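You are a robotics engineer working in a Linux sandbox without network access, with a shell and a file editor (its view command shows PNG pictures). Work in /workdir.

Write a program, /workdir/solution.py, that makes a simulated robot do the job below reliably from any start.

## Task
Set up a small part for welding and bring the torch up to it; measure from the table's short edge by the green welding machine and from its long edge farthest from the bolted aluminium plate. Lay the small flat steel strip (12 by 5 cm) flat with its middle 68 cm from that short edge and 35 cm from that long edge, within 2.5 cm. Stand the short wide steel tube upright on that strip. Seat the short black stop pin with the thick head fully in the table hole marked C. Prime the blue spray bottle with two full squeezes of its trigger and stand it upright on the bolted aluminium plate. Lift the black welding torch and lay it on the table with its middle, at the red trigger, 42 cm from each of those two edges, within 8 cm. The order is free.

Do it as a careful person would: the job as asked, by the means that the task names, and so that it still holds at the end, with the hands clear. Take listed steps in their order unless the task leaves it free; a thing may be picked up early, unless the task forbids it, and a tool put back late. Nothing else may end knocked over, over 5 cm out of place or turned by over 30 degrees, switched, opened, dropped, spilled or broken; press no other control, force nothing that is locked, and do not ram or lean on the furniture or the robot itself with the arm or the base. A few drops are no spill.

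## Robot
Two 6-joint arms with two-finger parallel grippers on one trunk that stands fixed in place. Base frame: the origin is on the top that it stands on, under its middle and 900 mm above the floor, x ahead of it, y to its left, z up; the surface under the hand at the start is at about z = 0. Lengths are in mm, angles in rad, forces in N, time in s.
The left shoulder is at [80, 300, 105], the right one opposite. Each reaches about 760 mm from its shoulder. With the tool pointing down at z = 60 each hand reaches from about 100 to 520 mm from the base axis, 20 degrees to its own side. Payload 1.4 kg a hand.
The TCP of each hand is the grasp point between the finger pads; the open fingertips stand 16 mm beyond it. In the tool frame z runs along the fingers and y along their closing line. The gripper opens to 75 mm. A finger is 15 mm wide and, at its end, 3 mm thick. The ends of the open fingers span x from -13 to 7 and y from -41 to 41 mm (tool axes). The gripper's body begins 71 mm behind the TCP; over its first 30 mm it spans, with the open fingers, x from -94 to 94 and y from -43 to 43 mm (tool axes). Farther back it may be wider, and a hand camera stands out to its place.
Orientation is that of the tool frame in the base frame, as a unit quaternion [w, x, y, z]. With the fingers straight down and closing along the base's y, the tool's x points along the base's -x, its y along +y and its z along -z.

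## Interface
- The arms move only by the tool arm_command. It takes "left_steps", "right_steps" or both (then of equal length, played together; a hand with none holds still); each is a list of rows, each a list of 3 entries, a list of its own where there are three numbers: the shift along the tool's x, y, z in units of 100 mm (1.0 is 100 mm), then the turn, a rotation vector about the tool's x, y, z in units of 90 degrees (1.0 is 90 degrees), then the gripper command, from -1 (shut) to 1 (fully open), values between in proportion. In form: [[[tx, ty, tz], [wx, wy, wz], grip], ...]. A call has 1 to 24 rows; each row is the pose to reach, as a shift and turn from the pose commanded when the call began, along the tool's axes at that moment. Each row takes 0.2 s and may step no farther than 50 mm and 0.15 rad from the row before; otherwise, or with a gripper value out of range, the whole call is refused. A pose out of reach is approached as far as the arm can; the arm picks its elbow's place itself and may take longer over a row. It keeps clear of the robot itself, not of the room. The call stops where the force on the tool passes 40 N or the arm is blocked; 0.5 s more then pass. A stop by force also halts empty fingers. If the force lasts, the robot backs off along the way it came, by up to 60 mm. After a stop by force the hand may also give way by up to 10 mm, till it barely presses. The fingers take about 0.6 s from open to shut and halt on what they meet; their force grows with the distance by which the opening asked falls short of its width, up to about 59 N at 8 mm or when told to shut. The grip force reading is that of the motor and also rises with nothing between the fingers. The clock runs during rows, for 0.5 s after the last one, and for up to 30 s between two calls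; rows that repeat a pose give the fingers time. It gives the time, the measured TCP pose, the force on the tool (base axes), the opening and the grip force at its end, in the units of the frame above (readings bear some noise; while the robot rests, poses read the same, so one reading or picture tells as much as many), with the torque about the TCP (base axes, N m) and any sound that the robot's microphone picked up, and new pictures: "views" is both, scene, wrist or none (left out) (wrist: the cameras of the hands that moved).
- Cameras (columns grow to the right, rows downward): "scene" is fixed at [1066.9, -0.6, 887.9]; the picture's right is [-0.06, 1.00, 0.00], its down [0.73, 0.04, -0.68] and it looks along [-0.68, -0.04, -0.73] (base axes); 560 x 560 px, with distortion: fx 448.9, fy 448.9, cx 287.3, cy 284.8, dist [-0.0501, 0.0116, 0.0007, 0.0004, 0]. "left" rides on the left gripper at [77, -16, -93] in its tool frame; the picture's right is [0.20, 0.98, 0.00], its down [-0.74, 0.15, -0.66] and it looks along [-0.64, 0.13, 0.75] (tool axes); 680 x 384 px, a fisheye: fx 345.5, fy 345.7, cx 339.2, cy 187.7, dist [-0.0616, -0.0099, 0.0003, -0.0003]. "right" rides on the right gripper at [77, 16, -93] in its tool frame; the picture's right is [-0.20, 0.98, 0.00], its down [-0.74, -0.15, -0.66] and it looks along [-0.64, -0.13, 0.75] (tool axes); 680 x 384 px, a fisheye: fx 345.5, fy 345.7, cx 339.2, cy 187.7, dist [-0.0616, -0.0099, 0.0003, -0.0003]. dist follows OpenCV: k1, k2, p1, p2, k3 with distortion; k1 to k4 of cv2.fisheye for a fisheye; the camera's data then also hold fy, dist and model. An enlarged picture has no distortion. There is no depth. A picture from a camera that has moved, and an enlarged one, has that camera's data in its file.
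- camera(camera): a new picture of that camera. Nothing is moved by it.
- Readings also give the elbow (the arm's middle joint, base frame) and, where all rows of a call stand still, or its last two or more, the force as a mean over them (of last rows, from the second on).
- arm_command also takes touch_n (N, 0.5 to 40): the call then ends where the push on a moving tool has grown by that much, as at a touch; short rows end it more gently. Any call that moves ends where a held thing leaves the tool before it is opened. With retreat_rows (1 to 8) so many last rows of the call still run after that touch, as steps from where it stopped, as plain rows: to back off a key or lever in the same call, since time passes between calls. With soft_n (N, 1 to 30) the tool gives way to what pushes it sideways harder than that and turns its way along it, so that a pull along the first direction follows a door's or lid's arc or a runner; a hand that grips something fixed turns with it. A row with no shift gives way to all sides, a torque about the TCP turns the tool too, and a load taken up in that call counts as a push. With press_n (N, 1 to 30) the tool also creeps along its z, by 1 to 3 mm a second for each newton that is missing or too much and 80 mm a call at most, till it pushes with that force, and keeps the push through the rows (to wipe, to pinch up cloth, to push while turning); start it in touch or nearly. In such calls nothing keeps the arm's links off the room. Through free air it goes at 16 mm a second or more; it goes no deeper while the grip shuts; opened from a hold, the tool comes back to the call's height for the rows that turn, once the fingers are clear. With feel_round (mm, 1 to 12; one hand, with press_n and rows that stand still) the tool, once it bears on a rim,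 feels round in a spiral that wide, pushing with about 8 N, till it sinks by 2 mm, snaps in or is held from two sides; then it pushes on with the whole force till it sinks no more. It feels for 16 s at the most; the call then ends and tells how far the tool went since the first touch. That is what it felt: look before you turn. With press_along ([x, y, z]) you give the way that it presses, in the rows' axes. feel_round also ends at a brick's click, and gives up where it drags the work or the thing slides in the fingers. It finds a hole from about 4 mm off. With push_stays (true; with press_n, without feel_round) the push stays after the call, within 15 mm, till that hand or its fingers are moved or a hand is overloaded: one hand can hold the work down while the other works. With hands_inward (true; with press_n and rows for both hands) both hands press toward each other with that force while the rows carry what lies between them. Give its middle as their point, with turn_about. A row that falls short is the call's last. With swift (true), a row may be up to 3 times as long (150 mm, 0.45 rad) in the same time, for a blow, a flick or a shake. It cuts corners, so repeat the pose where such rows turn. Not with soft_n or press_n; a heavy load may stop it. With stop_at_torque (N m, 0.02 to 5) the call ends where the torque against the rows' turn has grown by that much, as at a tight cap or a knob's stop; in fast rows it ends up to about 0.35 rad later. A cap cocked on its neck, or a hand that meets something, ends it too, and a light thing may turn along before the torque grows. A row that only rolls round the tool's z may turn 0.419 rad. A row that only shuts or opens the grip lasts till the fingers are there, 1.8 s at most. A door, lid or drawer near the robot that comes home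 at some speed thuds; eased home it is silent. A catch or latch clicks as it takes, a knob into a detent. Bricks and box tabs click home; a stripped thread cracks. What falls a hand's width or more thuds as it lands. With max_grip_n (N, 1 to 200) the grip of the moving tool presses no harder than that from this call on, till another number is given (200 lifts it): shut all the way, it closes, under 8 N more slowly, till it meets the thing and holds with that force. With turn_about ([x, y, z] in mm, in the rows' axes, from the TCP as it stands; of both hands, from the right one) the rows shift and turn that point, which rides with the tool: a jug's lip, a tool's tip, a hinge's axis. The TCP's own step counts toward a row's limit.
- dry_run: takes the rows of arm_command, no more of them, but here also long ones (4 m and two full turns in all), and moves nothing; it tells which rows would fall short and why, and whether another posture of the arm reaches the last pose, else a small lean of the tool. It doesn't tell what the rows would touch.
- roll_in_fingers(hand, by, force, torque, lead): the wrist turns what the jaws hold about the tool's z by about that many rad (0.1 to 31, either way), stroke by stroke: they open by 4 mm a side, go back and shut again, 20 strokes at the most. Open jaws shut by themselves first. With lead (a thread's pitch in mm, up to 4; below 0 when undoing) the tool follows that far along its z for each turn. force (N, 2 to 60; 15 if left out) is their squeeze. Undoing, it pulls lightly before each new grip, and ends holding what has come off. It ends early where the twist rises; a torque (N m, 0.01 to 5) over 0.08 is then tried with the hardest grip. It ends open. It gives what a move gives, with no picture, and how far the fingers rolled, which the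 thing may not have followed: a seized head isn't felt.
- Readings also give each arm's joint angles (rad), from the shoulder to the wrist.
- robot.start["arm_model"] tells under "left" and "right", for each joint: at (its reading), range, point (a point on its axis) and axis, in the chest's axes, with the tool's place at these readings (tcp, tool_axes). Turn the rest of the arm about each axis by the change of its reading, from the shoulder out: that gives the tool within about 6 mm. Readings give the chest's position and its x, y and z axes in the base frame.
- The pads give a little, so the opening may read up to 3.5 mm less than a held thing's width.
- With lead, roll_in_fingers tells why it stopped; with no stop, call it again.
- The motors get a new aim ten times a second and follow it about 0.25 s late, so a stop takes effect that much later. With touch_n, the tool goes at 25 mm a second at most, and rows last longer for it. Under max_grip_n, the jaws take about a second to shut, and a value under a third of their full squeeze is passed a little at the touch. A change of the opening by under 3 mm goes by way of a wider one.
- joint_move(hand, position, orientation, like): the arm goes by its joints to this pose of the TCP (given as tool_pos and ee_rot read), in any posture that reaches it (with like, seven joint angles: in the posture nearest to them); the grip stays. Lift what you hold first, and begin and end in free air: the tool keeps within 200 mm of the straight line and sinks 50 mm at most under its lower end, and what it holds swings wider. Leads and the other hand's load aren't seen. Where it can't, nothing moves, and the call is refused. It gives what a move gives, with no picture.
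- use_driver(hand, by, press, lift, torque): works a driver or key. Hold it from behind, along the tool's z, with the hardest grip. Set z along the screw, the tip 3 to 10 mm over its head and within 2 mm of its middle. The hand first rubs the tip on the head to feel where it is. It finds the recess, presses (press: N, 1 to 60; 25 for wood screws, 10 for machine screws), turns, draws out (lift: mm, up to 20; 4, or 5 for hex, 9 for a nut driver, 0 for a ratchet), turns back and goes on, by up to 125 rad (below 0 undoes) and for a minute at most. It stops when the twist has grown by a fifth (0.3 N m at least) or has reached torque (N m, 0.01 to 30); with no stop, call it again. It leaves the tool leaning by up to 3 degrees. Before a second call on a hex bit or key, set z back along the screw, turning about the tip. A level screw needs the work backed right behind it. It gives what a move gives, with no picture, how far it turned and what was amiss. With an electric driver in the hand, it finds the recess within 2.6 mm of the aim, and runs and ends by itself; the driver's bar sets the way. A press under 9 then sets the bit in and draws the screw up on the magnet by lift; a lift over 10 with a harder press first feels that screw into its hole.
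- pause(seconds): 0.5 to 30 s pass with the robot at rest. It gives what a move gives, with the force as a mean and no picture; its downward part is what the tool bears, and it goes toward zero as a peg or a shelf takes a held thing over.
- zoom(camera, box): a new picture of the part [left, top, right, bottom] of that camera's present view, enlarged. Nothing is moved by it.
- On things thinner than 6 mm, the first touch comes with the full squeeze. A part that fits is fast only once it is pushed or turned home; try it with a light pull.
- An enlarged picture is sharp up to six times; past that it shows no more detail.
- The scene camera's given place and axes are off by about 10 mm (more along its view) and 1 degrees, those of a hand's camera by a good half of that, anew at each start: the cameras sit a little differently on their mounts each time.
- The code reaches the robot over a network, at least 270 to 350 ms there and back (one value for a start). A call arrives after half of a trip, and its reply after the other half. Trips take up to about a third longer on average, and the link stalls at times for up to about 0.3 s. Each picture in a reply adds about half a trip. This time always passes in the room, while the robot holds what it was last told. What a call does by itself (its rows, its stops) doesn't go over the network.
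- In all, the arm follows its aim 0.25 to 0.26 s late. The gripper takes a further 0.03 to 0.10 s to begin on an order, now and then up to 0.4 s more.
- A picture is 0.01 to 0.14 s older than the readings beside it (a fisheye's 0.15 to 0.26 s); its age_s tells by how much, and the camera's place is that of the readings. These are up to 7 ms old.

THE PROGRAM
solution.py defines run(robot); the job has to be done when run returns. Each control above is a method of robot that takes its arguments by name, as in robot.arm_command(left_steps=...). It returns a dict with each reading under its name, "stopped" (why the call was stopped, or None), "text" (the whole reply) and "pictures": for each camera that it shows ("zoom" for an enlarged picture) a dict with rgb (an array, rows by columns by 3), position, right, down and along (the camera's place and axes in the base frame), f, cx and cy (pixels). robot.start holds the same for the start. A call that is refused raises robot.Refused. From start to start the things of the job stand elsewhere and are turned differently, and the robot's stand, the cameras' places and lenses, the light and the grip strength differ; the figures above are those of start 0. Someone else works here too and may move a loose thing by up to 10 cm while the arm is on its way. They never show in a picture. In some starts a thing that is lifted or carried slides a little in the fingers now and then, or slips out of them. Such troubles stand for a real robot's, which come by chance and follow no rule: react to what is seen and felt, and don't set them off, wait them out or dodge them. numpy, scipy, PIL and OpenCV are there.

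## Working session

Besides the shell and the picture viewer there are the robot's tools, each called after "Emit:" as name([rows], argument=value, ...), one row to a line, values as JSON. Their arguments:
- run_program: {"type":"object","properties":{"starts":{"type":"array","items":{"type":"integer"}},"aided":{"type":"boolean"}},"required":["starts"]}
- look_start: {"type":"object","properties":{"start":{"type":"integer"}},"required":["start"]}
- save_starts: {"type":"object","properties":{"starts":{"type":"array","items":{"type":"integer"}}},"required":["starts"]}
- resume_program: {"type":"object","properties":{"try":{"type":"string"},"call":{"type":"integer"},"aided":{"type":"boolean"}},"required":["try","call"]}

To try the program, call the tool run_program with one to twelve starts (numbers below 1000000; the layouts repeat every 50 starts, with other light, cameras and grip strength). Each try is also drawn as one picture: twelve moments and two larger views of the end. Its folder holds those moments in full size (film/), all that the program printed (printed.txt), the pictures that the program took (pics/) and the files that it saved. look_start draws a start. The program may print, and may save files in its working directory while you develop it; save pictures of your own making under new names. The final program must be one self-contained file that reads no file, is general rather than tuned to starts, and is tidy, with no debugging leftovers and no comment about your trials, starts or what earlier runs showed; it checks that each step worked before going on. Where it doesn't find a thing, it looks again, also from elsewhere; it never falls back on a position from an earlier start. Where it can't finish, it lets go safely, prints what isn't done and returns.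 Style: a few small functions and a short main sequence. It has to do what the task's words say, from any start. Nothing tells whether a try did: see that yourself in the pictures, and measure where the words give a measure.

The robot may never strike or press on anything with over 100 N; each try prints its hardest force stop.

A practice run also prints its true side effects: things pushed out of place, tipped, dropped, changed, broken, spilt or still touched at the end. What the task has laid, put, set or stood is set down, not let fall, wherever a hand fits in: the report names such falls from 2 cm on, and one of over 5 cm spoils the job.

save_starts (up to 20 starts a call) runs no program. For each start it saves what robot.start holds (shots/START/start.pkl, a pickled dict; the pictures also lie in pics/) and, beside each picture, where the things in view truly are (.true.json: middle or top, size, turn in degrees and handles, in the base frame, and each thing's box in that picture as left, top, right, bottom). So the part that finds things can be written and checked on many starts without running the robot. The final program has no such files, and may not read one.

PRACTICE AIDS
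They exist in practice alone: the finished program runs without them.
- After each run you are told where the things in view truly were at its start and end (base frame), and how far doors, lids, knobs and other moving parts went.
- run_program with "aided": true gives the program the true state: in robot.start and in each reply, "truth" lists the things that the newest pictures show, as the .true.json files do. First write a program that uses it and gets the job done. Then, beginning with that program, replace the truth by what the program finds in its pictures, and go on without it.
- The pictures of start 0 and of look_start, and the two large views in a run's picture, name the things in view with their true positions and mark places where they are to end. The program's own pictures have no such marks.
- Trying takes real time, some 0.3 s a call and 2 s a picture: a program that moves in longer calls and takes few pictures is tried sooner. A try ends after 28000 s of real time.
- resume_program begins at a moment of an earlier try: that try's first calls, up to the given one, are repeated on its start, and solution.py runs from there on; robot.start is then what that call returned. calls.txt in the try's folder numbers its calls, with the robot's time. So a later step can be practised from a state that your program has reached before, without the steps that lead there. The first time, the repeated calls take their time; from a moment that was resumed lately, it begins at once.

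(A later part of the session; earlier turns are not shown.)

Emit:
run_program(starts=[40,41,42,43,44,45,46,47,48,49], aided=false)

```text
start 40: the program ran to its end; ended at 530 s after 300 calls; force stops 0; side effects: none; picture: runs/041_start40/film.png
truly, at the start (base frame, mm): welding torch middle [404.0, 88.0, 17.0], turned 118.0 degrees; welding table top [300.0, -10.0, 0.0], turned -90.0 degrees; short stop pin middle [230.0, 0.0, 32.0], turned -90.0 degrees; fixture hole marked C top [332.0, -187.0, -22.0], turned -90.0 degrees; steel coupon middle [255.0, -185.0, 3.0], turned 0.0 degrees; tube offcut middle [154.0, -249.0, 15.0], turned 179.0 degrees; anti-spatter spray middle [435.0, -244.0, 112.0], turned 52.0 degrees; anti-spatter spray trigger middle [416.0, -268.0, 180.0], turned to -0.0 degrees (shut 0.0, open 20.0); aluminium adapter plate top [596.0, -26.0, 13.0], turned -90.0 degrees; emergency stop button middle [262.0, -429.0, 79.0], slid to 0.0 (shut 0.0, open 5.0); pliers handle middle [420.0, 422.0, 125.0], turned to 0.1 degrees (shut 0.0, open 24.0); welding pliers middle [390.0, 430.0, 107.0], turned -13.0 degrees; low bench clamp pad middle [509.0, -399.0, 88.0], turned to -0.0 degrees (shut -25.0, open 35.0); jog direction switch middle [227.0, -430.0, 64.0], turned to -12.0 degrees (shut -12.0, open 12.0); pendant power switch middle [262.0, -314.0, 64.0], turned to 12.0 degrees (shut -12.0, open 12.0); steel tool stand middle [403.0, 441.0, 59.0], turned -58.0 degrees
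truly, at the end (base frame, mm): welding torch middle [321.0, 185.0, 17.0], turned 95.0 degrees; welding table top [300.0, -10.0, 0.0], turned -90.0 degrees; short stop pin middle [332.0, -188.0, 10.0], turned -90.0 degrees; fixture hole marked C top [332.0, -187.0, -22.0], turned -90.0 degrees; steel coupon middle [249.0, -80.0, 3.0], turned 15.0 degrees; tube offcut middle [245.0, -74.0, 21.0], turned 74.0 degrees; anti-spatter spray middle [564.0, -42.0, 125.0], turned 22.0 degrees; anti-spatter spray trigger middle [535.0, -54.0, 193.0], turned to -0.0 degrees (shut 0.0, open 20.0); aluminium adapter plate top [596.0, -26.0, 13.0], turned -90.0 degrees; voltage trim knob middle [222.0, -314.0, 71.0], turned to -0.0 degrees (shut -90.0, open 90.0); pendant power switch middle [262.0, -314.0, 64.0], turned to 12.0 degrees (shut -12.0, open 12.0); arc enable button middle [182.0, -324.0, 61.0], slid to -0.0 (shut 0.0, open 2.0); clear button middle [183.0, -359.0, 63.0], slid to -0.0 (shut 0.0, open 2.0); gas test button middle [185.0, -394.0, 61.0], slid to -0.0 (shut 0.0, open 2.0); control pendant middle [231.0, -375.0, 33.0], turned -88.0 degrees; emergency stop button middle [262.0, -429.0, 79.0], slid to 0.0 (shut 0.0, open 5.0)
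truly, parts that move: anti-spatter spray trigger turns from 0 (shut) to 20 (open) degrees: -0 at the start, -0 to 20 on the way, -0 at the end; emergency stop button slides from 0 (shut) to 5 (open) mm: 0 at the start, 0 to 0 on the way, 0 at the end; pliers handle turns from 0 (shut) to 24 (open) degrees: 0.1 at the start, 0.1 to 0.1 on the way, 0.1 at the end; low bench clamp pad turns from -25 (shut) to 35 (open) degrees: -0 at the start, -0 to -0 on the way, -0 at the end; jog direction switch turns from -12 (shut) to 12 (open) degrees: -12 at the start, -12 to -12 on the way, -12 at the end; pendant power switch turns from -12 (shut) to 12 (open) degrees: 12 at the start, 12 to 12 on the way, 12 at the end; voltage trim knob turns from -90 (shut) to 90 (open) degrees: -0 at the start, -0 to -0 on the way, -0 at the end; arc enable button slides from 0 (shut) to 2 (open) mm: -0 at the start, -0 to -0 on the way, -0 at the end
Looking again: the right hand was stopped on its way
Done: stand the bottle on the plate
Done: prime the bottle
Done: lay the strip in its place
Done: stand the tube on the strip
Done: seat the pin in hole C
Done: lay the torch in its place

start 41: the program ran to its end; ended at 408 s after 250 calls; force stops 0; side effects: none; picture: runs/041_start41/film.png
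truly, at the start (base frame, mm): welding torch middle [404.0, 88.0, 17.0], turned 118.0 degrees; welding table top [300.0, -10.0, 0.0], turned -90.0 degrees; short stop pin middle [230.0, 0.0, 32.0], turned -90.0 degrees; fixture hole marked C top [332.0, -187.0, -22.0], turned -90.0 degrees; steel coupon middle [269.0, -220.0, 3.0], turned 0.0 degrees; tube offcut middle [203.0, -181.0, 15.0], turned -2.0 degrees; anti-spatter spray middle [407.0, -277.0, 112.0], turned -178.0 degrees; anti-spatter spray trigger middle [438.0, -276.0, 180.0], turned to -0.0 degrees (shut 0.0, open 20.0); aluminium adapter plate top [596.0, -26.0, 13.0], turned -90.0 degrees; pliers handle middle [420.0, 422.0, 125.0], turned to 0.1 degrees (shut 0.0, open 24.0); emergency stop button middle [262.0, -429.0, 79.0], slid to 0.0 (shut 0.0, open 5.0); welding pliers middle [390.0, 430.0, 107.0], turned -13.0 degrees; low bench clamp pad middle [509.0, -399.0, 88.0], turned to -0.0 degrees (shut -25.0, open 35.0); pendant power switch middle [262.0, -314.0, 64.0], turned to 12.0 degrees (shut -12.0, open 12.0); jog direction switch middle [227.0, -430.0, 64.0], turned to -12.0 degrees (shut -12.0, open 12.0); steel tool stand middle [403.0, 441.0, 59.0], turned -58.0 degrees
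truly, at the end (base frame, mm): welding torch middle [322.0, 187.0, 17.0], turned 95.0 degrees; welding table top [300.0, -10.0, 0.0], turned -90.0 degrees; short stop pin middle [332.0, -188.0, 10.0], turned -90.0 degrees; fixture hole marked C top [332.0, -187.0, -22.0], turned -90.0 degrees; steel coupon middle [250.0, -80.0, 3.0], turned 15.0 degrees; tube offcut middle [249.0, -80.0, 21.0], turned -2.0 degrees; anti-spatter spray middle [580.0, -33.0, 125.0], turned -151.0 degrees; anti-spatter spray trigger middle [607.0, -18.0, 193.0], turned to -0.0 degrees (shut 0.0, open 20.0); aluminium adapter plate top [596.0, -26.0, 13.0], turned -90.0 degrees; voltage trim knob middle [222.0, -314.0, 71.0], turned to -0.0 degrees (shut -90.0, open 90.0); pendant power switch middle [262.0, -314.0, 64.0], turned to 12.0 degrees (shut -12.0, open 12.0); arc enable button middle [182.0, -324.0, 61.0], slid to -0.0 (shut 0.0, open 2.0); clear button middle [183.0, -359.0, 63.0], slid to -0.0 (shut 0.0, open 2.0); gas test button middle [185.0, -394.0, 61.0], slid to -0.0 (shut 0.0, open 2.0); control pendant middle [231.0, -375.0, 33.0], turned -88.0 degrees; emergency stop button middle [262.0, -429.0, 79.0], slid to 0.0 (shut 0.0, open 5.0)
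truly, parts that move: anti-spatter spray trigger turns from 0 (shut) to 20 (open) degrees: -0 at the start, -0 to 20 on the way, -0 at the end; pliers handle turns from 0 (shut) to 24 (open) degrees: 0.1 at the start, 0.1 to 0.1 on the way, 0.1 at the end; emergency stop button slides from 0 (shut) to 5 (open) mm: 0 at the start, 0 to 0 on the way, 0 at the end; low bench clamp pad turns from -25 (shut) to 35 (open) degrees: -0 at the start, -0 to -0 on the way, -0 at the end; pendant power switch turns from -12 (shut) to 12 (open) degrees: 12 at the start, 12 to 12 on the way, 12 at the end; jog direction switch turns from -12 (shut) to 12 (open) degrees: -12 at the start, -12 to -12 on the way, -12 at the end; voltage trim knob turns from -90 (shut) to 90 (open) degrees: -0 at the start, -0 to -0 on the way, -0 at the end; arc enable button slides from 0 (shut) to 2 (open) mm: -0 at the start, -0 to -0 on the way, -0 at the end
Done: stand the bottle on the plate
Done: prime the bottle
Done: lay the strip in its place
Done: stand the tube on the strip
Done: seat the pin in hole C
Done: lay the torch in its place

start 42: the program ran to its end; ended at 505 s after 315 calls; force stops 0; side effects: none; picture: runs/041_start42/film.png
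truly, at the start (base frame, mm): welding torch middle [404.0, 38.0, 17.0], turned 118.0 degrees; welding table top [300.0, -60.0, 0.0], turned -90.0 degrees; short stop pin middle [230.0, -50.0, 32.0], turned -90.0 degrees; fixture hole marked C top [332.0, -237.0, -22.0], turned -90.0 degrees; steel coupon middle [342.0, -223.0, 3.0], turned 0.0 degrees; tube offcut middle [180.0, -210.0, 15.0], turned -90.0 degrees; anti-spatter spray middle [441.0, -298.0, 112.0], turned 170.0 degrees; anti-spatter spray trigger middle [472.0, -304.0, 180.0], turned to -0.0 degrees (shut 0.0, open 20.0); aluminium adapter plate top [596.0, -76.0, 13.0], turned -90.0 degrees; pendant power switch middle [262.0, -364.0, 64.0], turned to 12.0 degrees (shut -12.0, open 12.0); emergency stop button middle [262.0, -479.0, 79.0], slid to 0.0 (shut 0.0, open 5.0); low bench clamp pad middle [509.0, -449.0, 88.0], turned to -0.0 degrees (shut -25.0, open 35.0); pliers handle middle [420.0, 372.0, 125.0], turned to 0.1 degrees (shut 0.0, open 24.0); welding pliers middle [390.0, 380.0, 107.0], turned -13.0 degrees; voltage trim knob middle [222.0, -364.0, 71.0], turned to -0.0 degrees (shut -90.0, open 90.0); jog direction switch middle [227.0, -480.0, 64.0], turned to -12.0 degrees (shut -12.0, open 12.0)
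truly, at the end (base frame, mm): welding torch middle [321.0, 134.0, 17.0], turned 95.0 degrees; welding table top [300.0, -60.0, 0.0], turned -90.0 degrees; short stop pin middle [332.0, -237.0, 10.0], turned -90.0 degrees; fixture hole marked C top [332.0, -237.0, -22.0], turned -90.0 degrees; steel coupon middle [249.0, -131.0, 3.0], turned 15.0 degrees; tube offcut middle [247.0, -132.0, 21.0], turned -90.0 degrees; anti-spatter spray middle [589.0, -84.0, 125.0], turned -178.0 degrees; anti-spatter spray trigger middle [620.0, -83.0, 193.0], turned to -0.0 degrees (shut 0.0, open 20.0); aluminium adapter plate top [596.0, -76.0, 13.0], turned -90.0 degrees; voltage trim knob middle [222.0, -364.0, 71.0], turned to -0.0 degrees (shut -90.0, open 90.0); pendant power switch middle [262.0, -364.0, 64.0], turned to 12.0 degrees (shut -12.0, open 12.0); arc enable button middle [182.0, -374.0, 61.0], slid to -0.0 (shut 0.0, open 2.0); clear button middle [183.0, -409.0, 63.0], slid to -0.0 (shut 0.0, open 2.0); gas test button middle [185.0, -444.0, 61.0], slid to -0.0 (shut 0.0, open 2.0); control pendant middle [231.0, -425.0, 33.0], turned -88.0 degrees; emergency stop button middle [262.0, -479.0, 79.0], slid to 0.0 (shut 0.0, open 5.0)
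truly, parts that move: anti-spatter spray trigger turns from 0 (shut) to 20 (open) degrees: -0 at the start, -0 to 20 on the way, -0 at the end; pendant power switch turns from -12 (shut) to 12 (open) degrees: 12 at the start, 12 to 12 on the way, 12 at the end; emergency stop button slides from 0 (shut) to 5 (open) mm: 0 at the start, 0 to 0 on the way, 0 at the end; low bench clamp pad turns from -25 (shut) to 35 (open) degrees: -0 at the start, -0 to -0 on the way, -0 at the end; pliers handle turns from 0 (shut) to 24 (open) degrees: 0.1 at the start, 0.1 to 0.1 on the way, 0.1 at the end; voltage trim knob turns from -90 (shut) to 90 (open) degrees: -0 at the start, -0 to -0 on the way, -0 at the end; jog direction switch turns from -12 (shut) to 12 (open) degrees: -12 at the start, -12 to -12 on the way, -12 at the end; arc enable button slides from 0 (shut) to 2 (open) mm: -0 at the start, -0 to -0 on the way, -0 at the end
Done: stand the bottle on the plate
Done: prime the bottle
Done: lay the strip in its place
Done: stand the tube on the strip
Done: seat the pin in hole C
Done: lay the torch in its place

start 43: the program ran to its end; ended at 567 s after 315 calls; force stops 0; side effects: none; picture: runs/041_start43/film.png
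truly, at the start (base frame, mm): welding torch middle [404.0, 88.0, 17.0], turned 118.0 degrees; welding table top [300.0, -10.0, 0.0], turned -90.0 degrees; short stop pin middle [230.0, 0.0, 32.0], turned -90.0 degrees; fixture hole marked C top [332.0, -187.0, -22.0], turned -90.0 degrees; steel coupon middle [281.0, -156.0, 3.0], turned 0.0 degrees; tube offcut middle [202.0, -179.0, 15.0], turned 1.0 degrees; anti-spatter spray middle [439.0, -366.0, 112.0], turned 72.0 degrees; anti-spatter spray trigger middle [430.0, -395.0, 180.0], turned to -0.0 degrees (shut 0.0, open 20.0); aluminium adapter plate top [596.0, -26.0, 13.0], turned -90.0 degrees; pliers handle middle [420.0, 422.0, 125.0], turned to 0.1 degrees (shut 0.0, open 24.0); welding pliers middle [390.0, 430.0, 107.0], turned -13.0 degrees; steel tool stand middle [403.0, 441.0, 59.0], turned -58.0 degrees; pendant power switch middle [262.0, -314.0, 64.0], turned to 12.0 degrees (shut -12.0, open 12.0); voltage trim knob middle [222.0, -314.0, 71.0], turned to -0.0 degrees (shut -90.0, open 90.0); torch nozzle middle [337.0, -53.0, 17.0], turned 118.0 degrees; low bench clamp pad middle [509.0, -399.0, 88.0], turned to -0.0 degrees (shut -25.0, open 35.0)
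truly, at the end (base frame, mm): welding torch middle [321.0, 184.0, 17.0], turned 96.0 degrees; welding table top [300.0, -10.0, 0.0], turned -90.0 degrees; short stop pin middle [332.0, -188.0, 10.0], turned -89.0 degrees; fixture hole marked C top [332.0, -187.0, -22.0], turned -90.0 degrees; steel coupon middle [249.0, -81.0, 3.0], turned 15.0 degrees; tube offcut middle [247.0, -81.0, 21.0], turned 1.0 degrees; anti-spatter spray middle [571.0, -41.0, 125.0], turned 26.0 degrees; anti-spatter spray trigger middle [543.0, -55.0, 193.0], turned to -0.0 degrees (shut 0.0, open 20.0); aluminium adapter plate top [596.0, -26.0, 13.0], turned -90.0 degrees; voltage trim knob middle [222.0, -314.0, 71.0], turned to -0.0 degrees (shut -90.0, open 90.0); pendant power switch middle [262.0, -314.0, 64.0], turned to 12.0 degrees (shut -12.0, open 12.0); arc enable button middle [182.0, -324.0, 61.0], slid to -0.0 (shut 0.0, open 2.0); clear button middle [183.0, -359.0, 63.0], slid to -0.0 (shut 0.0, open 2.0); gas test button middle [185.0, -394.0, 61.0], slid to -0.0 (shut 0.0, open 2.0); control pendant middle [231.0, -375.0, 33.0], turned -88.0 degrees; emergency stop button middle [262.0, -429.0, 79.0], slid to 0.0 (shut 0.0, open 5.0)
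truly, parts that move: anti-spatter spray trigger turns from 0 (shut) to 20 (open) degrees: -0 at the start, -0 to 20 on the way, -0 at the end; pliers handle turns from 0 (shut) to 24 (open) degrees: 0.1 at the start, 0.1 to 0.1 on the way, 0.1 at the end; pendant power switch turns from -12 (shut) to 12 (open) degrees: 12 at the start, 12 to 12 on the way, 12 at the end; voltage trim knob turns from -90 (shut) to 90 (open) degrees: -0 at the start, -0 to -0 on the way, -0 at the end; low bench clamp pad turns from -25 (shut) to 35 (open) degrees: -0 at the start, -0 to -0 on the way, -0 at the end; emergency stop button slides from 0 (shut) to 5 (open) mm: 0 at the start, 0 to 0 on the way, 0 at the end; gas test button slides from 0 (shut) to 2 (open) mm: -0 at the start, -0 to -0 on the way, -0 at the end; arc enable button slides from 0 (shut) to 2 (open) mm: -0 at the start, -0 to -0 on the way, -0 at the end
Looking again: the right hand was stopped on its way
Done: stand the bottle on the plate
Done: prime the bottle
Done: lay the strip in its place
Done: stand the tube on the strip
Done: seat the pin in hole C
Done: lay the torch in its place

start 44: the program ran to its end; ended at 419 s after 249 calls; force stops 0; side effects: none; picture: runs/041_start44/film.png
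truly, at the start (base frame, mm): welding torch middle [404.0, 38.0, 17.0], turned 118.0 degrees; welding table top [300.0, -60.0, 0.0], turned -90.0 degrees; short stop pin middle [230.0, -50.0, 32.0], turned -90.0 degrees; fixture hole marked C top [332.0, -237.0, -22.0], turned -90.0 degrees; steel coupon middle [377.0, -234.0, 3.0], turned 0.0 degrees; tube offcut middle [180.0, -210.0, 15.0], turned -90.0 degrees; anti-spatter spray middle [375.0, -398.0, 112.0], turned -153.0 degrees; anti-spatter spray trigger middle [402.0, -384.0, 180.0], turned to -0.0 degrees (shut 0.0, open 20.0); aluminium adapter plate top [596.0, -76.0, 13.0], turned -90.0 degrees; pliers handle middle [420.0, 372.0, 125.0], turned to 0.1 degrees (shut 0.0, open 24.0); welding pliers middle [390.0, 380.0, 107.0], turned -13.0 degrees; pendant power switch middle [262.0, -364.0, 64.0], turned to 12.0 degrees (shut -12.0, open 12.0); low bench clamp pad middle [509.0, -449.0, 88.0], turned to -0.0 degrees (shut -25.0, open 35.0); steel tool stand middle [403.0, 391.0, 59.0], turned -58.0 degrees; torch trigger middle [414.0, 41.0, 17.0], turned to -0.0 degrees (shut 0.0, open 9.0); emergency stop button middle [262.0, -479.0, 79.0], slid to 0.0 (shut 0.0, open 5.0)
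truly, at the end (base frame, mm): welding torch middle [323.0, 134.0, 17.0], turned 96.0 degrees; welding table top [300.0, -60.0, 0.0], turned -90.0 degrees; short stop pin middle [332.0, -237.0, 10.0], turned -90.0 degrees; fixture hole marked C top [332.0, -237.0, -22.0], turned -90.0 degrees; steel coupon middle [249.0, -131.0, 3.0], turned 16.0 degrees; tube offcut middle [249.0, -132.0, 21.0], turned -90.0 degrees; anti-spatter spray middle [583.0, -81.0, 125.0], turned -148.0 degrees; anti-spatter spray trigger middle [609.0, -65.0, 193.0], turned to -0.0 degrees (shut 0.0, open 20.0); aluminium adapter plate top [596.0, -76.0, 13.0], turned -90.0 degrees; voltage trim knob middle [222.0, -364.0, 71.0], turned to -0.0 degrees (shut -90.0, open 90.0); pendant power switch middle [262.0, -364.0, 64.0], turned to 12.0 degrees (shut -12.0, open 12.0); arc enable button middle [182.0, -374.0, 61.0], slid to -0.0 (shut 0.0, open 2.0); clear button middle [183.0, -409.0, 63.0], slid to -0.0 (shut 0.0, open 2.0); control pendant middle [231.0, -425.0, 33.0], turned -88.0 degrees; gas test button middle [185.0, -444.0, 61.0], slid to -0.0 (shut 0.0, open 2.0); emergency stop button middle [262.0, -479.0, 79.0], slid to 0.0 (shut 0.0, open 5.0)
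truly, parts that move: anti-spatter spray trigger turns from 0 (shut) to 20 (open) degrees: -0 at the start, -0 to 20 on the way, -0 at the end; pliers handle turns from 0 (shut) to 24 (open) degrees: 0.1 at the start, 0.1 to 0.1 on the way, 0.1 at the end; pendant power switch turns from -12 (shut) to 12 (open) degrees: 12 at the start, 12 to 12 on the way, 12 at the end; low bench clamp pad turns from -25 (shut) to 35 (open) degrees: -0 at the start, -0 to -0 on the way, -0 at the end; torch trigger turns from 0 (shut) to 9 (open) degrees: -0 at the start, -0 to -0 on the way, -0 at the end; emergency stop button slides from 0 (shut) to 5 (open) mm: 0 at the start, 0 to 0 on the way, 0 at the end; voltage trim knob turns from -90 (shut) to 90 (open) degrees: -0 at the start, -0 to -0 on the way, -0 at the end; arc enable button slides from 0 (shut) to 2 (open) mm: -0 at the start, -0 to -0 on the way, -0 at the end
Done: stand the bottle on the plate
Done: prime the bottle
Done: lay the strip in its place
Done: stand the tube on the strip
Done: seat the pin in hole C
Done: lay the torch in its place

start 45: the program ran to its end; ended at 443 s after 273 calls; force stops 0; side effects: none; picture: runs/041_start45/film.png
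truly, at the start (base frame, mm): welding torch middle [404.0, 38.0, 17.0], turned 118.0 degrees; welding table top [300.0, -60.0, 0.0], turned -90.0 degrees; short stop pin middle [230.0, -50.0, 32.0], turned -90.0 degrees; fixture hole marked C top [332.0, -237.0, -22.0], turned -90.0 degrees; steel coupon middle [314.0, -204.0, 3.0], turned 0.0 degrees; tube offcut middle [196.0, -198.0, 15.0], turned 88.0 degrees; anti-spatter spray middle [411.0, -200.0, 112.0], turned 119.0 degrees; anti-spatter spray trigger middle [426.0, -227.0, 180.0], turned to -0.0 degrees (shut 0.0, open 20.0); aluminium adapter plate top [596.0, -76.0, 13.0], turned -90.0 degrees; pendant power switch middle [262.0, -364.0, 64.0], turned to 12.0 degrees (shut -12.0, open 12.0); voltage trim knob middle [222.0, -364.0, 71.0], turned to -0.0 degrees (shut -90.0, open 90.0); pliers handle middle [420.0, 372.0, 125.0], turned to 0.1 degrees (shut 0.0, open 24.0); welding pliers middle [390.0, 380.0, 107.0], turned -13.0 degrees; arc enable button middle [182.0, -374.0, 61.0], slid to -0.0 (shut 0.0, open 2.0); clear button middle [183.0, -409.0, 63.0], slid to -0.0 (shut 0.0, open 2.0); control pendant middle [231.0, -425.0, 33.0], turned -88.0 degrees
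truly, at the end (base frame, mm): welding torch middle [324.0, 134.0, 17.0], turned 96.0 degrees; welding table top [300.0, -60.0, 0.0], turned -90.0 degrees; short stop pin middle [332.0, -238.0, 10.0], turned -89.0 degrees; fixture hole marked C top [332.0, -237.0, -22.0], turned -90.0 degrees; steel coupon middle [250.0, -130.0, 3.0], turned 15.0 degrees; tube offcut middle [249.0, -129.0, 21.0], turned 88.0 degrees; anti-spatter spray middle [579.0, -106.0, 125.0], turned 131.0 degrees; anti-spatter spray trigger middle [599.0, -129.0, 193.0], turned to -0.0 degrees (shut 0.0, open 20.0); aluminium adapter plate top [596.0, -76.0, 13.0], turned -90.0 degrees; voltage trim knob middle [222.0, -364.0, 71.0], turned to -0.0 degrees (shut -90.0, open 90.0); pendant power switch middle [262.0, -364.0, 64.0], turned to 12.0 degrees (shut -12.0, open 12.0); arc enable button middle [182.0, -374.0, 61.0], slid to -0.0 (shut 0.0, open 2.0); clear button middle [183.0, -409.0, 63.0], slid to -0.0 (shut 0.0, open 2.0); control pendant middle [231.0, -425.0, 33.0], turned -88.0 degrees; gas test button middle [185.0, -444.0, 61.0], slid to -0.0 (shut 0.0, open 2.0); emergency stop button middle [262.0, -479.0, 79.0], slid to 0.0 (shut 0.0, open 5.0)
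truly, parts that move: anti-spatter spray trigger turns from 0 (shut) to 20 (open) degrees: -0 at the start, -0 to 20 on the way, -0 at the end; pendant power switch turns from -12 (shut) to 12 (open) degrees: 12 at the start, 12 to 12 on the way, 12 at the end; voltage trim knob turns from -90 (shut) to 90 (open) degrees: -0 at the start, -0 to -0 on the way, -0 at the end; pliers handle turns from 0 (shut) to 24 (open) degrees: 0.1 at the start, 0.1 to 0.1 on the way, 0.1 at the end; arc enable button slides from 0 (shut) to 2 (open) mm: -0 at the start, -0 to -0 on the way, -0 at the end; clear button slides from 0 (shut) to 2 (open) mm: -0 at the start, -0 to -0 on the way, -0 at the end; gas test button slides from 0 (shut) to 2 (open) mm: -0 at the start, -0 to -0 on the way, -0 at the end; emergency stop button slides from 0 (shut) to 5 (open) mm: 0 at the start, 0 to 0 on the way, 0 at the end
Done: stand the bottle on the plate
Done: prime the bottle
Done: lay the strip in its place
Done: stand the tube on the strip
Done: seat the pin in hole C
Done: lay the torch in its place

start 46: the program ran to its end; ended at 405 s after 244 calls; force stops 0; side effects: none; picture: runs/041_start46/film.png
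truly, at the start (base frame, mm): welding torch middle [404.0, 38.0, 17.0], turned 118.0 degrees; welding table top [300.0, -60.0, 0.0], turned -90.0 degrees; short stop pin middle [230.0, -50.0, 32.0], turned -90.0 degrees; fixture hole marked C top [332.0, -237.0, -22.0], turned -90.0 degrees; steel coupon middle [380.0, -213.0, 3.0], turned 0.0 degrees; tube offcut middle [180.0, -210.0, 15.0], turned -90.0 degrees; anti-spatter spray middle [380.0, -355.0, 112.0], turned 16.0 degrees; anti-spatter spray trigger middle [350.0, -364.0, 180.0], turned to -0.0 degrees (shut 0.0, open 20.0); aluminium adapter plate top [596.0, -76.0, 13.0], turned -90.0 degrees; pliers handle middle [420.0, 372.0, 125.0], turned to 0.1 degrees (shut 0.0, open 24.0); welding pliers middle [390.0, 380.0, 107.0], turned -13.0 degrees; torch nozzle middle [337.0, -103.0, 17.0], turned 118.0 degrees; steel tool stand middle [403.0, 391.0, 59.0], turned -58.0 degrees; pendant power switch middle [262.0, -364.0, 64.0], turned to 12.0 degrees (shut -12.0, open 12.0); torch trigger middle [414.0, 41.0, 17.0], turned to -0.0 degrees (shut 0.0, open 9.0); voltage trim knob middle [222.0, -364.0, 71.0], turned to -0.0 degrees (shut -90.0, open 90.0)
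truly, at the end (base frame, mm): welding torch middle [317.0, 134.0, 17.0], turned 93.0 degrees; welding table top [300.0, -60.0, 0.0], turned -90.0 degrees; short stop pin middle [332.0, -237.0, 10.0], turned -89.0 degrees; fixture hole marked C top [332.0, -237.0, -22.0], turned -90.0 degrees; steel coupon middle [250.0, -130.0, 3.0], turned 15.0 degrees; tube offcut middle [250.0, -129.0, 21.0], turned -90.0 degrees; anti-spatter spray middle [572.0, -89.0, 125.0], turned 6.0 degrees; anti-spatter spray trigger middle [541.0, -93.0, 193.0], turned to -0.0 degrees (shut 0.0, open 20.0); aluminium adapter plate top [596.0, -76.0, 13.0], turned -90.0 degrees; voltage trim knob middle [222.0, -364.0, 71.0], turned to -0.0 degrees (shut -90.0, open 90.0); pendant power switch middle [262.0, -364.0, 64.0], turned to 12.0 degrees (shut -12.0, open 12.0); arc enable button middle [182.0, -374.0, 61.0], slid to -0.0 (shut 0.0, open 2.0); clear button middle [183.0, -409.0, 63.0], slid to -0.0 (shut 0.0, open 2.0); gas test button middle [185.0, -444.0, 61.0], slid to -0.0 (shut 0.0, open 2.0); control pendant middle [231.0, -425.0, 33.0], turned -88.0 degrees; welding pliers middle [390.0, 380.0, 107.0], turned -13.0 degrees
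truly, parts that move: anti-spatter spray trigger turns from 0 (shut) to 20 (open) degrees: -0 at the start, -0 to 20 on the way, -0 at the end; pliers handle turns from 0 (shut) to 24 (open) degrees: 0.1 at the start, 0.1 to 0.1 on the way, 0.1 at the end; pendant power switch turns from -12 (shut) to 12 (open) degrees: 12 at the start, 12 to 12 on the way, 12 at the end; torch trigger turns from 0 (shut) to 9 (open) degrees: -0 at the start, -0 to -0 on the way, -0 at the end; voltage trim knob turns from -90 (shut) to 90 (open) degrees: -0 at the start, -0 to -0 on the way, -0 at the end; arc enable button slides from 0 (shut) to 2 (open) mm: -0 at the start, -0 to -0 on the way, -0 at the end; clear button slides from 0 (shut) to 2 (open) mm: -0 at the start, -0 to -0 on the way, -0 at the end; gas test button slides from 0 (shut) to 2 (open) mm: -0 at the start, -0 to -0 on the way, -0 at the end
Done: stand the bottle on the plate
Done: prime the bottle
Done: lay the strip in its place
Done: stand the tube on the strip
Done: seat the pin in hole C
Done: lay the torch in its place

start 47: the program ran to its end; ended at 481 s after 287 calls; force stops 0; side effects: none; picture: runs/041_start47/film.png
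truly, at the start (base frame, mm): welding torch middle [404.0, 88.0, 17.0], turned 118.0 degrees; welding table top [300.0, -10.0, 0.0], turned -90.0 degrees; short stop pin middle [230.0, 0.0, 32.0], turned -90.0 degrees; fixture hole marked C top [332.0, -187.0, -22.0], turned -90.0 degrees; steel coupon middle [243.0, -205.0, 3.0], turned 0.0 degrees; tube offcut middle [178.0, -174.0, 15.0], turned 178.0 degrees; anti-spatter spray middle [444.0, -285.0, 112.0], turned 99.0 degrees; anti-spatter spray trigger middle [449.0, -316.0, 180.0], turned to -0.0 degrees (shut 0.0, open 20.0); aluminium adapter plate top [596.0, -26.0, 13.0], turned -90.0 degrees; pendant power switch middle [262.0, -314.0, 64.0], turned to 12.0 degrees (shut -12.0, open 12.0); voltage trim knob middle [222.0, -314.0, 71.0], turned to -0.0 degrees (shut -90.0, open 90.0); pliers handle middle [420.0, 422.0, 125.0], turned to 0.1 degrees (shut 0.0, open 24.0); welding pliers middle [390.0, 430.0, 107.0], turned -13.0 degrees; arc enable button middle [182.0, -324.0, 61.0], slid to -0.0 (shut 0.0, open 2.0); emergency stop button middle [262.0, -429.0, 79.0], slid to 0.0 (shut 0.0, open 5.0); control pendant middle [231.0, -375.0, 33.0], turned -88.0 degrees
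truly, at the end (base frame, mm): welding torch middle [322.0, 184.0, 17.0], turned 96.0 degrees; welding table top [300.0, -10.0, 0.0], turned -90.0 degrees; short stop pin middle [332.0, -187.0, 10.0], turned -90.0 degrees; fixture hole marked C top [332.0, -187.0, -22.0], turned -90.0 degrees; steel coupon middle [249.0, -79.0, 3.0], turned 15.0 degrees; tube offcut middle [249.0, -80.0, 21.0], turned 178.0 degrees; anti-spatter spray middle [592.0, -33.0, 125.0], turned -162.0 degrees; anti-spatter spray trigger middle [621.0, -24.0, 193.0], turned to -0.0 degrees (shut 0.0, open 20.0); aluminium adapter plate top [596.0, -26.0, 13.0], turned -90.0 degrees; voltage trim knob middle [222.0, -314.0, 71.0], turned to -0.0 degrees (shut -90.0, open 90.0); pendant power switch middle [262.0, -314.0, 64.0], turned to 12.0 degrees (shut -12.0, open 12.0); arc enable button middle [182.0, -324.0, 61.0], slid to -0.0 (shut 0.0, open 2.0); clear button middle [183.0, -359.0, 63.0], slid to -0.0 (shut 0.0, open 2.0); gas test button middle [185.0, -394.0, 61.0], slid to -0.0 (shut 0.0, open 2.0); control pendant middle [231.0, -375.0, 33.0], turned -88.0 degrees; emergency stop button middle [262.0, -429.0, 79.0], slid to 0.0 (shut 0.0, open 5.0)
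truly, parts that move: anti-spatter spray trigger turns from 0 (shut) to 20 (open) degrees: -0 at the start, -0 to 20 on the way, -0 at the end; pendant power switch turns from -12 (shut) to 12 (open) degrees: 12 at the start, 12 to 12 on the way, 12 at the end; voltage trim knob turns from -90 (shut) to 90 (open) degrees: -0 at the start, -0 to -0 on the way, -0 at the end; pliers handle turns from 0 (shut) to 24 (open) degrees: 0.1 at the start, 0.1 to 0.1 on the way, 0.1 at the end; arc enable button slides from 0 (shut) to 2 (open) mm: -0 at the start, -0 to -0 on the way, -0 at the end; emergency stop button slides from 0 (shut) to 5 (open) mm: 0 at the start, 0 to 0 on the way, 0 at the end; clear button slides from 0 (shut) to 2 (open) mm: -0 at the start, -0 to -0 on the way, -0 at the end; gas test button slides from 0 (shut) to 2 (open) mm: -0 at the start, -0 to -0 on the way, -0 at the end
Looking again: the right hand was stopped on its way
Done: stand the bottle on the plate
Done: prime the bottle
Done: lay the strip in its place
Done: stand the tube on the strip
Done: seat the pin in hole C
Done: lay the torch in its place

start 48: the program ran to its end; ended at 450 s after 266 calls; force stops 0; side effects: none; picture: runs/041_start48/film.png
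truly, at the start (base frame, mm): welding torch middle [404.0, 88.0, 17.0], turned 118.0 degrees; welding table top [300.0, -10.0, 0.0], turned -90.0 degrees; short stop pin middle [230.0, 0.0, 32.0], turned -90.0 degrees; fixture hole marked C top [332.0, -187.0, -22.0], turned -90.0 degrees; steel coupon middle [321.0, -196.0, 3.0], turned 0.0 degrees; tube offcut middle [175.0, -186.0, 15.0], turned -179.0 degrees; anti-spatter spray middle [437.0, -242.0, 112.0], turned -177.0 degrees; anti-spatter spray trigger middle [468.0, -240.0, 180.0], turned to -0.0 degrees (shut 0.0, open 20.0); aluminium adapter plate top [596.0, -26.0, 13.0], turned -90.0 degrees; pliers handle middle [420.0, 422.0, 125.0], turned to 0.1 degrees (shut 0.0, open 24.0); emergency stop button middle [262.0, -429.0, 79.0], slid to 0.0 (shut 0.0, open 5.0); welding pliers middle [390.0, 430.0, 107.0], turned -13.0 degrees; low bench clamp pad middle [509.0, -399.0, 88.0], turned to -0.0 degrees (shut -25.0, open 35.0); pendant power switch middle [262.0, -314.0, 64.0], turned to 12.0 degrees (shut -12.0, open 12.0); jog direction switch middle [227.0, -430.0, 64.0], turned to -12.0 degrees (shut -12.0, open 12.0); steel tool stand middle [403.0, 441.0, 59.0], turned -58.0 degrees
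truly, at the end (base frame, mm): welding torch middle [323.0, 185.0, 17.0], turned 96.0 degrees; welding table top [300.0, -10.0, 0.0], turned -90.0 degrees; short stop pin middle [332.0, -187.0, 10.0], turned -91.0 degrees; fixture hole marked C top [332.0, -187.0, -22.0], turned -90.0 degrees; steel coupon middle [250.0, -81.0, 3.0], turned 15.0 degrees; tube offcut middle [250.0, -81.0, 21.0], turned -179.0 degrees; anti-spatter spray middle [588.0, -33.0, 125.0], turned -175.0 degrees; anti-spatter spray trigger middle [619.0, -30.0, 193.0], turned to -0.0 degrees (shut 0.0, open 20.0); aluminium adapter plate top [596.0, -26.0, 13.0], turned -90.0 degrees; voltage trim knob middle [222.0, -314.0, 71.0], turned to -0.0 degrees (shut -90.0, open 90.0); pendant power switch middle [262.0, -314.0, 64.0], turned to 12.0 degrees (shut -12.0, open 12.0); arc enable button middle [182.0, -324.0, 61.0], slid to -0.0 (shut 0.0, open 2.0); clear button middle [183.0, -359.0, 63.0], slid to -0.0 (shut 0.0, open 2.0); gas test button middle [185.0, -394.0, 61.0], slid to -0.0 (shut 0.0, open 2.0); control pendant middle [231.0, -375.0, 33.0], turned -88.0 degrees; emergency stop button middle [262.0, -429.0, 79.0], slid to 0.0 (shut 0.0, open 5.0)
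truly, parts that move: anti-spatter spray trigger turns from 0 (shut) to 20 (open) degrees: -0 at the start, -0 to 20 on the way, -0 at the end; pliers handle turns from 0 (shut) to 24 (open) degrees: 0.1 at the start, 0.1 to 0.1 on the way, 0.1 at the end; emergency stop button slides from 0 (shut) to 5 (open) mm: 0 at the start, 0 to 0 on the way, 0 at the end; low bench clamp pad turns from -25 (shut) to 35 (open) degrees: -0 at the start, -0 to -0 on the way, -0 at the end; pendant power switch turns from -12 (shut) to 12 (open) degrees: 12 at the start, 12 to 12 on the way, 12 at the end; jog direction switch turns from -12 (shut) to 12 (open) degrees: -12 at the start, -12 to -12 on the way, -12 at the end; voltage trim knob turns from -90 (shut) to 90 (open) degrees: -0 at the start, -0 to -0 on the way, -0 at the end; arc enable button slides from 0 (shut) to 2 (open) mm: -0 at the start, -0 to -0 on the way, -0 at the end
Done: stand the bottle on the plate
Done: prime the bottle
Done: lay the strip in its place
Done: stand the tube on the strip
Done: seat the pin in hole C
Done: lay the torch in its place

start 49: the program ran to its end; ended at 445 s after 264 calls; force stops 0; side effects: none; picture: runs/041_start49/film.png
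truly, at the start (base frame, mm): welding torch middle [404.0, 88.0, 17.0], turned 118.0 degrees; welding table top [300.0, -10.0, 0.0], turned -90.0 degrees; short stop pin middle [230.0, 0.0, 32.0], turned -90.0 degrees; fixture hole marked C top [332.0, -187.0, -22.0], turned -90.0 degrees; steel coupon middle [342.0, -175.0, 3.0], turned 0.0 degrees; tube offcut middle [203.0, -137.0, 15.0], turned -177.0 degrees; anti-spatter spray middle [396.0, -300.0, 112.0], turned 12.0 degrees; anti-spatter spray trigger middle [366.0, -306.0, 180.0], turned to -0.0 degrees (shut 0.0, open 20.0); aluminium adapter plate top [596.0, -26.0, 13.0], turned -90.0 degrees; pliers handle middle [420.0, 422.0, 125.0], turned to 0.1 degrees (shut 0.0, open 24.0); emergency stop button middle [262.0, -429.0, 79.0], slid to 0.0 (shut 0.0, open 5.0); welding pliers middle [390.0, 430.0, 107.0], turned -13.0 degrees; low bench clamp pad middle [509.0, -399.0, 88.0], turned to -0.0 degrees (shut -25.0, open 35.0); pendant power switch middle [262.0, -314.0, 64.0], turned to 12.0 degrees (shut -12.0, open 12.0); jog direction switch middle [227.0, -430.0, 64.0], turned to -12.0 degrees (shut -12.0, open 12.0); steel tool stand middle [403.0, 441.0, 59.0], turned -58.0 degrees
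truly, at the end (base frame, mm): welding torch middle [319.0, 182.0, 17.0], turned 94.0 degrees; welding table top [300.0, -10.0, 0.0], turned -90.0 degrees; short stop pin middle [332.0, -188.0, 10.0], turned -90.0 degrees; fixture hole marked C top [332.0, -187.0, -22.0], turned -90.0 degrees; steel coupon middle [250.0, -81.0, 3.0], turned 15.0 degrees; tube offcut middle [249.0, -82.0, 21.0], turned -178.0 degrees; anti-spatter spray middle [570.0, -42.0, 125.0], turned 25.0 degrees; anti-spatter spray trigger middle [543.0, -56.0, 193.0], turned to -0.0 degrees (shut 0.0, open 20.0); aluminium adapter plate top [596.0, -26.0, 13.0], turned -90.0 degrees; voltage trim knob middle [222.0, -314.0, 71.0], turned to -0.0 degrees (shut -90.0, open 90.0); pendant power switch middle [262.0, -314.0, 64.0], turned to 12.0 degrees (shut -12.0, open 12.0); arc enable button middle [182.0, -324.0, 61.0], slid to -0.0 (shut 0.0, open 2.0); clear button middle [183.0, -359.0, 63.0], slid to -0.0 (shut 0.0, open 2.0); gas test button middle [185.0, -394.0, 61.0], slid to -0.0 (shut 0.0, open 2.0); control pendant middle [231.0, -375.0, 33.0], turned -88.0 degrees; emergency stop button middle [262.0, -429.0, 79.0], slid to 0.0 (shut 0.0, open 5.0)
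truly, parts that move: anti-spatter spray trigger turns from 0 (shut) to 20 (open) degrees: -0 at the start, -0 to 20 on the way, -0 at the end; pliers handle turns from 0 (shut) to 24 (open) degrees: 0.1 at the start, 0.1 to 0.1 on the way, 0.1 at the end; emergency stop button slides from 0 (shut) to 5 (open) mm: 0 at the start, 0 to 0 on the way, 0 at the end; low bench clamp pad turns from -25 (shut) to 35 (open) degrees: -0 at the start, -0 to -0 on the way, -0 at the end; pendant power switch turns from -12 (shut) to 12 (open) degrees: 12 at the start, 12 to 12 on the way, 12 at the end; jog direction switch turns from -12 (shut) to 12 (open) degrees: -12 at the start, -12 to -12 on the way, -12 at the end; wire jog button slides from 0 (shut) to 2 (open) mm: -0 at the start, -0 to -0 on the way, -0 at the end; gas test button slides from 0 (shut) to 2 (open) mm: -0 at the start, -0 to -0 on the way, -0 at the end
Done: stand the bottle on the plate
Done: prime the bottle
Done: lay the strip in its place
Done: stand the tube on the strip
Done: seat the pin in hole C
Done: lay the torch in its place
```

```bash
cd /workdir && ls runs/041_start40 && head -c 1500 runs/041_start40/calls.txt && for s in 40 41 42 43 44 45 46 47 48 49; do echo "== $s"; grep -n -i "stop\|thud\|sound\|left the\|slid" runs/041_start$s/calls.txt | cut -c1-260 | head -20; done; grep -n "stopped on its way" -B25 -A8 solution.py | head -120
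```

```text
calls.txt
film
film.png
pics
printed.txt
solution.py
1 3.5 s zoom
2 4.2 s zoom
3 4.8 s zoom
4 5.3 s camera
5 6.6 s camera
6 17.2 s arm_command
7 19.6 s arm_command
8 21.6 s arm_command
9 21.9 s zoom
10 22.6 s zoom
11 23.1 s zoom
12 23.6 s camera
13 25.2 s camera
14 29.8 s arm_command
15 30.2 s camera
16 33.9 s arm_command
17 34.3 s camera
18 37.9 s arm_command
19 41.4 s arm_command
20 41.8 s camera
21 45.6 s arm_command
22 46.1 s camera
23 49.9 s arm_command
24 69.2 s arm_command
25 69.6 s camera
26 75.1 s arm_command
27 79.0 s arm_command
28 79.5 s camera
29 84.7 s arm_command
30 85.7 s dry_run
31 89.7 s arm_command
32 90.1 s camera
33 95.3 s arm_command
34 97.9 s arm_command
35 98.3 s camera
36 99.7 s zoom
37 102.3 s arm_command
38 103.4 s arm_command
39 104.5 s arm_command
40 105.6 s arm_command
41 106.7 s arm_command
42 107.1 s camera
43 108.4 s zoom
44 111.1 s arm_command
45 112.2 s arm_command
46 113.3 s arm_command
47 113.7 s camera
48 114.8 s zoom
49 116.7 s arm_command
50 118.6 s arm_command
51 119.0 s camera
52 120.3 s zoom
53 125.4 s arm_command
54 128.0 s arm_command
55 128.4 s camera
56 129.3 s zoom
57 132.8 s arm_command
58 133.9 s arm_command
59 137.0 s arm_command
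60 138.6 s arm_command
61 140.7 s arm_command
62 141.9 s arm_command
63 142.3 s camera
64 143.2 s zoom
65 152.1 s arm_command
66 155.2 s arm_command
67 158.4 s arm_command
68 158.8 s camera
69 164.4 s arm_command
70 164.8 s camera
71 165.7 s zoom
72 167.3 s arm_command
73 168.4 s arm_command
74 173.6 s arm_command
75 174.0 s camera
76 180.2 s arm_comma== 40
== 41
== 42
== 43
== 44
== 45
== 46
== 47
== 48
== 49
1076-    best, ends = (-np.inf, None), clear(np.array([start, goal]))
1077-    for _ in range(4):
1078-        for way in ways():
1079-            tools = way_through(start, way)
1080-            needed = np.minimum(ends[0] + extent(start, tools) / 6, ends[1] + extent(tools, goal) / 6).clip(None, ROOM + 1) - 1
1081-            margin = clear(tools)
1082-            if (margin >= needed).all():
1083-                return way
1084-            best = max(best, ((margin - np.minimum(needed, 6)).min(), way), key=first)
1085-        if best[0] >= 0:
1086-            return best[1]
1087-    raise Failed(f"no free way for the {hand.name} hand")
1088-
1089-
1090-def leave_corner(cell, hand):
1091-    """A hand that stands right beside the other tools first moves straight inward."""
1092-    (centres, radii), inward = hand.balls(), pose((0, -60 * hand.side, 0)) @ hand.tool()
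1093-    if (cell.no_go.distance(centres) < radii).any() and margins(cell, hand, inward[None], hand.opening)[0] > 0:
1094-        hand.move(inward, 15)
1095-
1096-
1097-def travel(cell, hand, goal):
1098-    leave_corner(cell, hand)
1099-    for stop in route(cell, hand, goal):
1100-        if hand.move(stop, 25 if hand.load else 40):
1101:            raise Failed(f"the {hand.name} hand was stopped on its way")
1102-
1103-
1104-def vantage(cell, hand, lookout, stray):
1105-    """A pose with room for the hand near the lookout, another one each time; None if there is none."""
1106-    spreads = np.linspace(stray, 2.5, 60)[:, None] * (20, 20, 8, 0, 0, 0.2)
1107-    tools = nudged(lookout, cell.random.normal(size=spreads.shape) * spreads)
1108-    return next(iter(tools[margins(cell, hand, tools, hand.opening, under_way=True) > 12]), None)
1109-
```

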